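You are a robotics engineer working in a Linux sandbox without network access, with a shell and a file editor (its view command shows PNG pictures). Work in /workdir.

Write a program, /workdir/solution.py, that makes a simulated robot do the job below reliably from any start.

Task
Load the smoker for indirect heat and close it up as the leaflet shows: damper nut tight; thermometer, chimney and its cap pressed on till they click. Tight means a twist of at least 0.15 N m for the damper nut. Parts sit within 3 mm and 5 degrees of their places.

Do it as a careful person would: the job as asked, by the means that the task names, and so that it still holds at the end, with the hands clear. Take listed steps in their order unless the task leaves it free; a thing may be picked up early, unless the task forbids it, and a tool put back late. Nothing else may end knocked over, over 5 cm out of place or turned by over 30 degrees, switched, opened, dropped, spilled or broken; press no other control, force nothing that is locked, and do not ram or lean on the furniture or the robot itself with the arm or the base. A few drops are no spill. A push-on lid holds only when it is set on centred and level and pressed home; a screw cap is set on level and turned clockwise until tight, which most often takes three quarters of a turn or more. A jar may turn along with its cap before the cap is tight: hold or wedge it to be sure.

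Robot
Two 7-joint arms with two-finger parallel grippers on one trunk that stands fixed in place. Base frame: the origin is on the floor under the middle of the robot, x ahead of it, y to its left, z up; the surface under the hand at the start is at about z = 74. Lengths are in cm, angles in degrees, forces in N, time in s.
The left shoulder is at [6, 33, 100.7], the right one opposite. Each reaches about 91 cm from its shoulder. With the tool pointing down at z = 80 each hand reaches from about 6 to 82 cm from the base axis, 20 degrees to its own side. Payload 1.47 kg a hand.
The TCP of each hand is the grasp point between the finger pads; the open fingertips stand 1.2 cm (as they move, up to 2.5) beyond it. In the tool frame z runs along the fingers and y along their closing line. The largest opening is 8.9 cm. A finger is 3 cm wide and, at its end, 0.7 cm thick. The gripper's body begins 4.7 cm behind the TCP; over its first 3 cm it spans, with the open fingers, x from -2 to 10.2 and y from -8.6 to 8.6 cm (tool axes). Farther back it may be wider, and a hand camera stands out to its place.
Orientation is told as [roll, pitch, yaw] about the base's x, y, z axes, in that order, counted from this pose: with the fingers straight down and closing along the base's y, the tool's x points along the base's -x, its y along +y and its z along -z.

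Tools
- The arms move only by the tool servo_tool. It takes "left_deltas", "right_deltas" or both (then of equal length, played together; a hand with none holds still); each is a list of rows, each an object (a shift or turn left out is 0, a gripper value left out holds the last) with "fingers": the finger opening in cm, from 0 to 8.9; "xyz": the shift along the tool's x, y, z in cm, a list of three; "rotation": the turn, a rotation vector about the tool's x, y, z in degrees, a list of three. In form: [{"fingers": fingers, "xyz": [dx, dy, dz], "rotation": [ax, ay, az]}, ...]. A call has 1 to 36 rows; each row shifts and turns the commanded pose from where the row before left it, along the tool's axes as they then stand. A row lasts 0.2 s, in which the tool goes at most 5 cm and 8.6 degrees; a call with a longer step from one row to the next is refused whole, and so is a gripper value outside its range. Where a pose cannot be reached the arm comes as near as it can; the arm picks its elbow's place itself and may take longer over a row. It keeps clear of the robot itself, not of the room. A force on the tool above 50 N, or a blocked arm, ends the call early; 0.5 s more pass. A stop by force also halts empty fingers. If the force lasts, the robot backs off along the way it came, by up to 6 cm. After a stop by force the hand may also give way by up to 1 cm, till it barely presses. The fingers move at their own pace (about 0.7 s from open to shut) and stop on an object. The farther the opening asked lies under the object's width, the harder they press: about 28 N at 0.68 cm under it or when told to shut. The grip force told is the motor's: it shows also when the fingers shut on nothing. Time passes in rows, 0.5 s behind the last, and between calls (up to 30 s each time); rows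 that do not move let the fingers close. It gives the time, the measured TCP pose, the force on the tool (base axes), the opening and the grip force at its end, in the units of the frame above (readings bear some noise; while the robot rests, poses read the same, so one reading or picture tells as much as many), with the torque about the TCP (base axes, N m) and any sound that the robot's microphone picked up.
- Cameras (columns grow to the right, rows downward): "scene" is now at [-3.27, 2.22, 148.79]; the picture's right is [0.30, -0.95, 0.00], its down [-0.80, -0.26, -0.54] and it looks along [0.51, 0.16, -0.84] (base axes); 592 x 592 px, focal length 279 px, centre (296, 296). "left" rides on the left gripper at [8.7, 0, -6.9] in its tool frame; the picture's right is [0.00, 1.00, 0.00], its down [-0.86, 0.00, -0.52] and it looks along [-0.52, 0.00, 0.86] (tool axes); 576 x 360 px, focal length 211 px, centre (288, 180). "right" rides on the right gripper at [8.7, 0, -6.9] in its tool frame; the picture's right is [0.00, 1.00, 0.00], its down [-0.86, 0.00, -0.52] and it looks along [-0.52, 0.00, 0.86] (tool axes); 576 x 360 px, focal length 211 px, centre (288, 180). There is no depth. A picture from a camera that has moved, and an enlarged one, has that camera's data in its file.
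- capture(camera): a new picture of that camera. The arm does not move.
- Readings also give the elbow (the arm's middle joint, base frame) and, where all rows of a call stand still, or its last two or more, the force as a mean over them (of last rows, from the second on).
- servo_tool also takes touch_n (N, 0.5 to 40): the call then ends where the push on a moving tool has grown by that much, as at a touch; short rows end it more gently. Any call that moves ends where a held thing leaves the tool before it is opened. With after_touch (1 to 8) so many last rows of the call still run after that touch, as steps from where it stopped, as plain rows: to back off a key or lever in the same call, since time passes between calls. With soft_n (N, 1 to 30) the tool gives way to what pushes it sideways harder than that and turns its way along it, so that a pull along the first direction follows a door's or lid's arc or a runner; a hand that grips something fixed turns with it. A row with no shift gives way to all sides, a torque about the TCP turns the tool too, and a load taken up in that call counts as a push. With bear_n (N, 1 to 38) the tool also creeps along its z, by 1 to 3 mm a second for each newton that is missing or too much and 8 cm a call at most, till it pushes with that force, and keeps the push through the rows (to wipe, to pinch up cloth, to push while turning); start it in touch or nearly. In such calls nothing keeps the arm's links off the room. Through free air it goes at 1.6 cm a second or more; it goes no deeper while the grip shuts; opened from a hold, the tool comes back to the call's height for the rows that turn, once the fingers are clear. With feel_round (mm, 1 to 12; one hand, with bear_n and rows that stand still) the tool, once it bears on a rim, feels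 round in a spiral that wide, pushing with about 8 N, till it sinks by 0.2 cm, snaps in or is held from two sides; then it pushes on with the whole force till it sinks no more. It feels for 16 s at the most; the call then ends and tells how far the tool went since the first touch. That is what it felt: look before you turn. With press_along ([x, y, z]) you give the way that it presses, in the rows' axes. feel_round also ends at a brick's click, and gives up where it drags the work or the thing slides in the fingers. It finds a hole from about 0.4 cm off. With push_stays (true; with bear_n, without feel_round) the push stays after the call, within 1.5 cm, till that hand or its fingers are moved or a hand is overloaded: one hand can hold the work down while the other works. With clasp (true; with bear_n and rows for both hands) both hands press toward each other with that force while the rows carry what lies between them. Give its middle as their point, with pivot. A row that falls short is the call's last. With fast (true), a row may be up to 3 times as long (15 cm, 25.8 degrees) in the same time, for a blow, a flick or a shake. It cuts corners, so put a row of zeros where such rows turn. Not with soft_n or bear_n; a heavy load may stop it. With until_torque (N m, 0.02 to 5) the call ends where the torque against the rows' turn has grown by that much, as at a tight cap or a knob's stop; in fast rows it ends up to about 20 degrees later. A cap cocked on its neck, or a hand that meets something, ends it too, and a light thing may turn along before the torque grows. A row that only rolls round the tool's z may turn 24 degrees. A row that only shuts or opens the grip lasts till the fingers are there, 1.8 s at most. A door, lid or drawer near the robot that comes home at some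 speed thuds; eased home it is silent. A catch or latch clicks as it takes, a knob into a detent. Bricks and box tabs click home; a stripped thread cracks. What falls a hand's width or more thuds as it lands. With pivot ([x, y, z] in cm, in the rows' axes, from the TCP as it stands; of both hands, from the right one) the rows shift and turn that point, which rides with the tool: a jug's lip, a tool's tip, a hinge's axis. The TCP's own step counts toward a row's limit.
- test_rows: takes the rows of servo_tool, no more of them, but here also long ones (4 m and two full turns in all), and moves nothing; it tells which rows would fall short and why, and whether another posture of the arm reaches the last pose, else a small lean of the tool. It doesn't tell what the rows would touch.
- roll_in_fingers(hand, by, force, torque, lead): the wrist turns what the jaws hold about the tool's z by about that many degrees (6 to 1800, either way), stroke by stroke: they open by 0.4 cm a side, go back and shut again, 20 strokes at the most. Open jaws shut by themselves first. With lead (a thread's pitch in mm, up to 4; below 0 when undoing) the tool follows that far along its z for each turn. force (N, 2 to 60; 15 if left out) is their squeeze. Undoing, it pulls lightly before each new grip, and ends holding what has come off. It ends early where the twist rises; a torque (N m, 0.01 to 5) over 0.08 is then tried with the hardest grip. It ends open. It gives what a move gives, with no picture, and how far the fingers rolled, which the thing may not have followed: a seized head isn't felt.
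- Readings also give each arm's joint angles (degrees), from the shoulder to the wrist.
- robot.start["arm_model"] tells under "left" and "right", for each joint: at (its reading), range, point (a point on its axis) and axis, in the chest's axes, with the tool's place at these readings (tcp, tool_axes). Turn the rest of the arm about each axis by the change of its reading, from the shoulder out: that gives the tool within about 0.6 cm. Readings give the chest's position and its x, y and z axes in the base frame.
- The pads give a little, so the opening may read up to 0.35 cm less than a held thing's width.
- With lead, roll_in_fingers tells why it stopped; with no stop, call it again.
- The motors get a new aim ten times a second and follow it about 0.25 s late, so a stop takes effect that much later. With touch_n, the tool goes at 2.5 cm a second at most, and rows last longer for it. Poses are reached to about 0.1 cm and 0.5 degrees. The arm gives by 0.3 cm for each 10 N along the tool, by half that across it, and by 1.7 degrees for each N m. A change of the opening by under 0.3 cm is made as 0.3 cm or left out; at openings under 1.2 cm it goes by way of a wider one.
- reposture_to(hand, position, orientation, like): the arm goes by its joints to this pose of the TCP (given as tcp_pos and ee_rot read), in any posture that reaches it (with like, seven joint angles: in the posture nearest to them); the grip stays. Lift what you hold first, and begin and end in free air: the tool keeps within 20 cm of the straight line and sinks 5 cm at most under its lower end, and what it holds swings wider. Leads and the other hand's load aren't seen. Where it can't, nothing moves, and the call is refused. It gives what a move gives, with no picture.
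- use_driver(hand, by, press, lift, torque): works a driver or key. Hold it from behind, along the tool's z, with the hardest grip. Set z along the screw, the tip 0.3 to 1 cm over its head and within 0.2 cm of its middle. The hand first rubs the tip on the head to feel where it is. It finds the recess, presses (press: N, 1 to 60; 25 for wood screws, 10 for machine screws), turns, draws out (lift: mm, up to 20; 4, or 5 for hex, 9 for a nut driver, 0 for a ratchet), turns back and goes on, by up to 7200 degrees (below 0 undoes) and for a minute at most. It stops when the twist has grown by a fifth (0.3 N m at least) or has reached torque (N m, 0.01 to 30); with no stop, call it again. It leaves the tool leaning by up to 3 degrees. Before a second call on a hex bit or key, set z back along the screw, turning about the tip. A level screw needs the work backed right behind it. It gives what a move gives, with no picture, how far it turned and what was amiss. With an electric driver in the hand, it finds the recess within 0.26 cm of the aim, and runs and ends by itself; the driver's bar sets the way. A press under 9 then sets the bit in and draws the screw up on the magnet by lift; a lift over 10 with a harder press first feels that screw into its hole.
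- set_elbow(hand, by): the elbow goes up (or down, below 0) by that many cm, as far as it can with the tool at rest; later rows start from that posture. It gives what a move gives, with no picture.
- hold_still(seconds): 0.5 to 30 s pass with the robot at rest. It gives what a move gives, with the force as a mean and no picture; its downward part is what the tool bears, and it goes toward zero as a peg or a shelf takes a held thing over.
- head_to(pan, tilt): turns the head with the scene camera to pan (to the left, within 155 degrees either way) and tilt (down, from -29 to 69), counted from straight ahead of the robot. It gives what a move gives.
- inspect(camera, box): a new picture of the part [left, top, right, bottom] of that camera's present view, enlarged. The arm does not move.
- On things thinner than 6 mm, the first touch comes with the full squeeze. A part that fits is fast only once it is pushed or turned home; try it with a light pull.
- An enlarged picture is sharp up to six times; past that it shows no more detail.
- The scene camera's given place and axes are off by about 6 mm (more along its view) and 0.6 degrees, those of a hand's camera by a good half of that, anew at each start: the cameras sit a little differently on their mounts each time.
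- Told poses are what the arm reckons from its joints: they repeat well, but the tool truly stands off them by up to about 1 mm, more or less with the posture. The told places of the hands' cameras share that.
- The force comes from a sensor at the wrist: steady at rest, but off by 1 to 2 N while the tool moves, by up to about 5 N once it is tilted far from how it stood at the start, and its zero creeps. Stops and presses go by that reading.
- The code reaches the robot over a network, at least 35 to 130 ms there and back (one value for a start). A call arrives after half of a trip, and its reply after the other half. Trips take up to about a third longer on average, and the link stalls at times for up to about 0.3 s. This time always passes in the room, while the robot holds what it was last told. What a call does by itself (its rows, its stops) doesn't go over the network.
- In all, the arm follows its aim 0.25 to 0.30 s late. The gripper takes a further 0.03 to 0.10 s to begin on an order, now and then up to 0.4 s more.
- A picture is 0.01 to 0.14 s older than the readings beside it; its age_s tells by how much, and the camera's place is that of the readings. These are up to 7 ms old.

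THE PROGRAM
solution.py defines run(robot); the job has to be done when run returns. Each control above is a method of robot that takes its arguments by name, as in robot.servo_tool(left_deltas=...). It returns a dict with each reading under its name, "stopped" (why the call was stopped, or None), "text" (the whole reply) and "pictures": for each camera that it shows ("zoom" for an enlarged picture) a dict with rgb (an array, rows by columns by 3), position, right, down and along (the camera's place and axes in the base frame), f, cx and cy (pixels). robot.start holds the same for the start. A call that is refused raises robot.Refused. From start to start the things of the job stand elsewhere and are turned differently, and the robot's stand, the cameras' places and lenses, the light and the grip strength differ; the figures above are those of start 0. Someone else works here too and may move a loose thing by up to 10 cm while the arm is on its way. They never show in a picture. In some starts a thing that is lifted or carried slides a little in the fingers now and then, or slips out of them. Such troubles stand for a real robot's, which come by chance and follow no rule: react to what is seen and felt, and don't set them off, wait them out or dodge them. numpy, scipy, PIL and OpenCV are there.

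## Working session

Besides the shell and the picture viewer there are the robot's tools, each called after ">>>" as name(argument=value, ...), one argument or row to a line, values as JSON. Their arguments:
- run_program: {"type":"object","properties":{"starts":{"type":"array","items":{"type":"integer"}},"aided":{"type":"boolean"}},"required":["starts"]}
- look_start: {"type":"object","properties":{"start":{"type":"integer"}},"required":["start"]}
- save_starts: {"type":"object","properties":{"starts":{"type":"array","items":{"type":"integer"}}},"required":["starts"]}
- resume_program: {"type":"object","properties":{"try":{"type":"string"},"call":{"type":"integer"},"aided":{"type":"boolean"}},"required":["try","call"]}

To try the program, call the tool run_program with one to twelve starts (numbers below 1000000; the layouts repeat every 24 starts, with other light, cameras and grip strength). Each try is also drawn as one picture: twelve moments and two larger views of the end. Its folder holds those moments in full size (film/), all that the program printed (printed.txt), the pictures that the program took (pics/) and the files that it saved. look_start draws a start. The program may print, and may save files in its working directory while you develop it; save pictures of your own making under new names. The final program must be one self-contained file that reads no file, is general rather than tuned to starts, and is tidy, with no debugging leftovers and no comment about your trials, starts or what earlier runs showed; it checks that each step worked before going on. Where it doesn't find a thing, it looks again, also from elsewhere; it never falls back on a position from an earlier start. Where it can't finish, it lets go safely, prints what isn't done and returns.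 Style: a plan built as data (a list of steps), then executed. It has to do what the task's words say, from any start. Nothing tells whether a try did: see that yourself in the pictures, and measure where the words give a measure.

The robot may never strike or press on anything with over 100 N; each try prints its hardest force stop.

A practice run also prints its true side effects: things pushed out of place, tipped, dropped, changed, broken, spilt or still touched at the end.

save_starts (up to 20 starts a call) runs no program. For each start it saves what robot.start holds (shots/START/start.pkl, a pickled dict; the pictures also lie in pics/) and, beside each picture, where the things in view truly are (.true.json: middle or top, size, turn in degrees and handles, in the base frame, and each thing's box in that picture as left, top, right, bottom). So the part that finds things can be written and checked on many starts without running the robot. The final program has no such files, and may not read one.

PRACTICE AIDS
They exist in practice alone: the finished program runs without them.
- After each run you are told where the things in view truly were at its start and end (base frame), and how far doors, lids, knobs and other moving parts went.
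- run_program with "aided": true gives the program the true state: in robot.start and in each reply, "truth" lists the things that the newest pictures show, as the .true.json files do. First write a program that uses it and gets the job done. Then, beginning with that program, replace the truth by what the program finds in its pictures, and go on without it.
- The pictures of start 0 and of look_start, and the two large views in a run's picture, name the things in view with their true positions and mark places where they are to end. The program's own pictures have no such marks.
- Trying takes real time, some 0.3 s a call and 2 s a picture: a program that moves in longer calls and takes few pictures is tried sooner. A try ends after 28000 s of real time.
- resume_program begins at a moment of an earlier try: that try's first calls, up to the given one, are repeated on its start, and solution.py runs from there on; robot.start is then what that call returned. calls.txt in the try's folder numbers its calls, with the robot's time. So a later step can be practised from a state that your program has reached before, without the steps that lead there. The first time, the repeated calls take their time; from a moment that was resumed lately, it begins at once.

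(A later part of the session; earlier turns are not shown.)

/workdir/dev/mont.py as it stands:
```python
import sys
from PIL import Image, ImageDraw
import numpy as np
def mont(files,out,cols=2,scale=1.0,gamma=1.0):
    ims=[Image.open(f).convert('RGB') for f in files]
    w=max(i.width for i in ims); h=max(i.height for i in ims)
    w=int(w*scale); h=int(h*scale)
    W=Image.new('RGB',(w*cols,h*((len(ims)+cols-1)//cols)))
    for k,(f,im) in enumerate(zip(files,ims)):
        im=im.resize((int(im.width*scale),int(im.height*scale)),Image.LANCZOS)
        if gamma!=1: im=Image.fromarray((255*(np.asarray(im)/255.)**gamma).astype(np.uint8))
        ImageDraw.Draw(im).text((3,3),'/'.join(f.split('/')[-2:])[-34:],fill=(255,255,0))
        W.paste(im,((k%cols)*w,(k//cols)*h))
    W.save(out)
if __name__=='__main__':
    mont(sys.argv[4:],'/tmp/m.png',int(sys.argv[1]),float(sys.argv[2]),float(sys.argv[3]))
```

View /tmp/m.png

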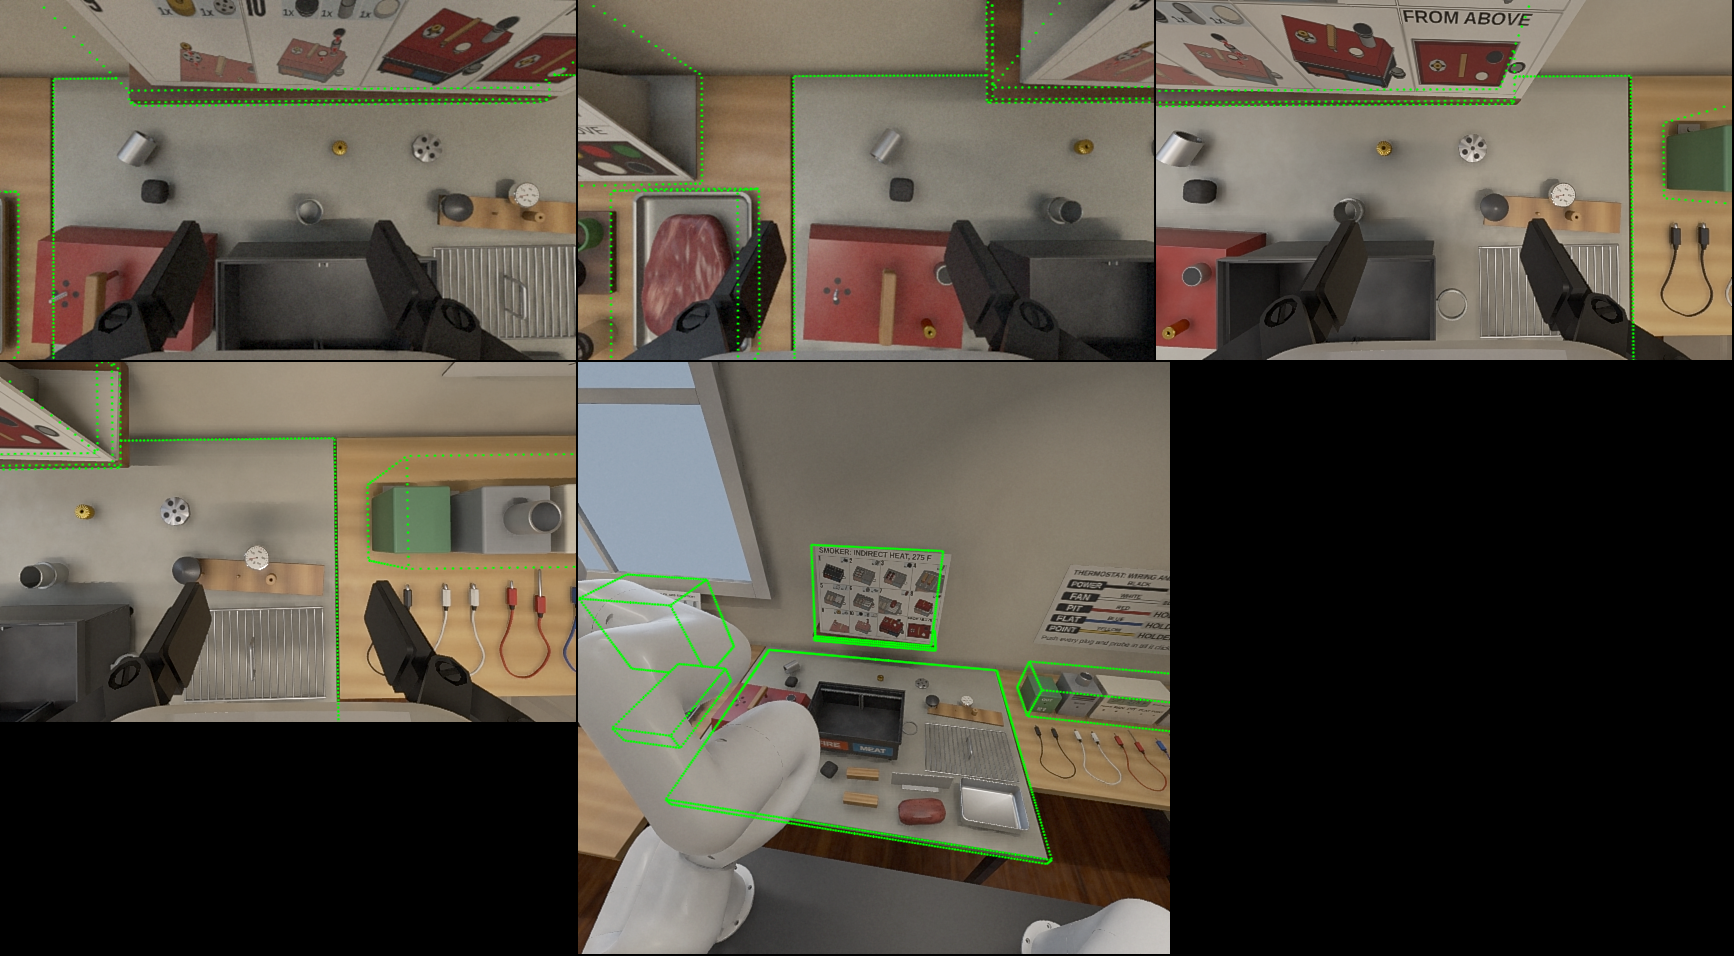

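```bash
cd /workdir
python - <<'E'
import pickle,glob
seen={}
for f in glob.glob('/workdir/runs/00[5689]_start0/*.pkl')+glob.glob('/workdir/runs/007_start3/*.pkl'):
    for t in pickle.load(open(f,'rb')).get('truth') or []: seen.setdefault((t['name'],tuple(t['size']),t['tilt']),t)
for k,t in seen.items(): print(k,t['centre'],t['foot_top_z'])
E
cd runs; python ../dev/mont.py 3 .9 .7 006_start0/th_az.png 006_start0/th_bz.png 006_start0/cap_az.png 006_start0/cap_bz.png $(ls 008_start0/Lp?z.png | head -1) $(ls 008_start0/Ln?z.png | head -1)
```

```text
Traceback (most recent call last):
  File "<stdin>", line 4, in <module>
KeyError: 'size'
```

View /tmp/m.png

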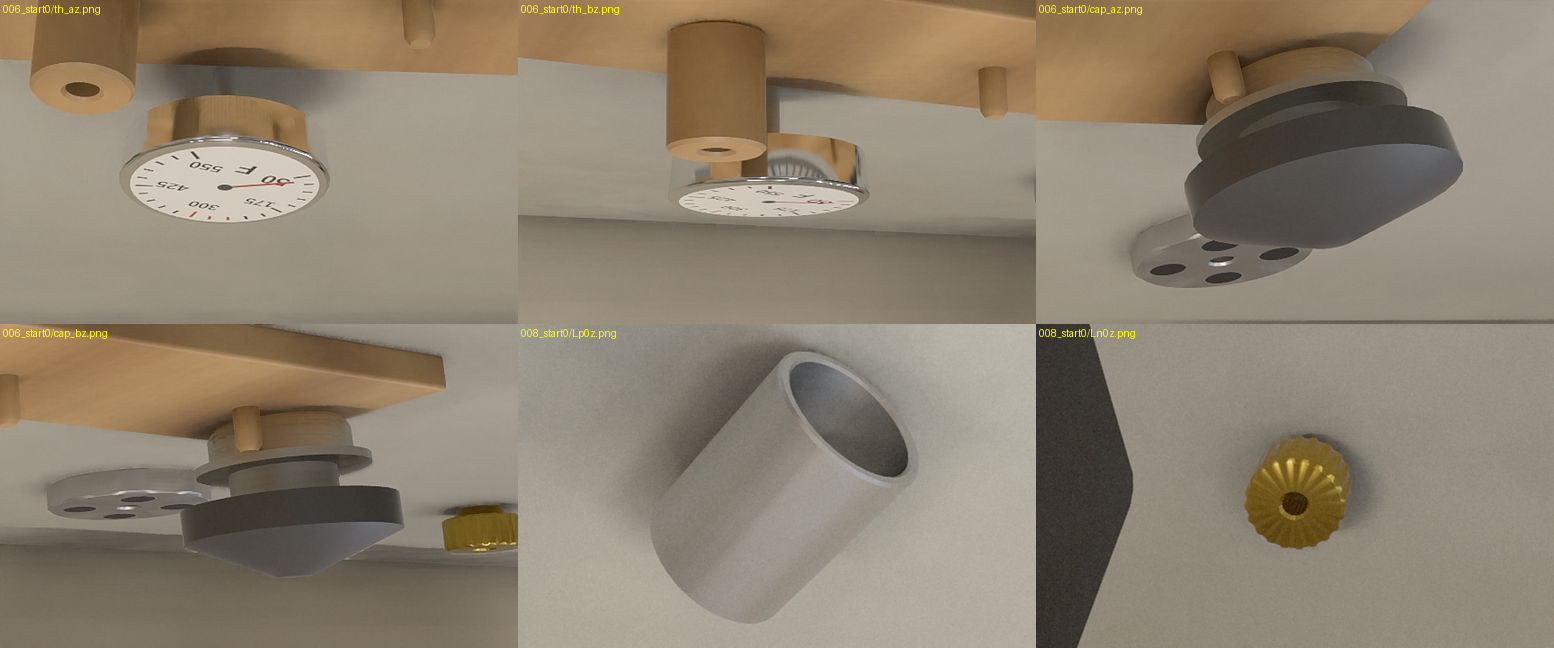

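```bash
cd /workdir && ls dev runs | head -100
```

```text
dev:
base0.py
fit.py
geo.py
leaf.py
leaf2.py
leaf3.py
leaf4.py
leaf5.py
lg.sh
m_box.py
m_lid.py
m_rest.py
mont.py
par_box.pkl
smalltruth.py
x0.py

runs:
002_start1
003_start0
004_start0
005_start0
006_start0
007_start0
007_start1
007_start10
007_start11
007_start2
007_start3
007_start4
007_start5
007_start6
007_start7
007_start8
007_start9
008_start0
009_start0
010_start0
011_start0
012_start0
013_start24
014_start24
015_start0
015_start1
015_start10
015_start11
015_start2
015_start3
015_start4
015_start5
015_start6
015_start7
015_start8
015_start9
```

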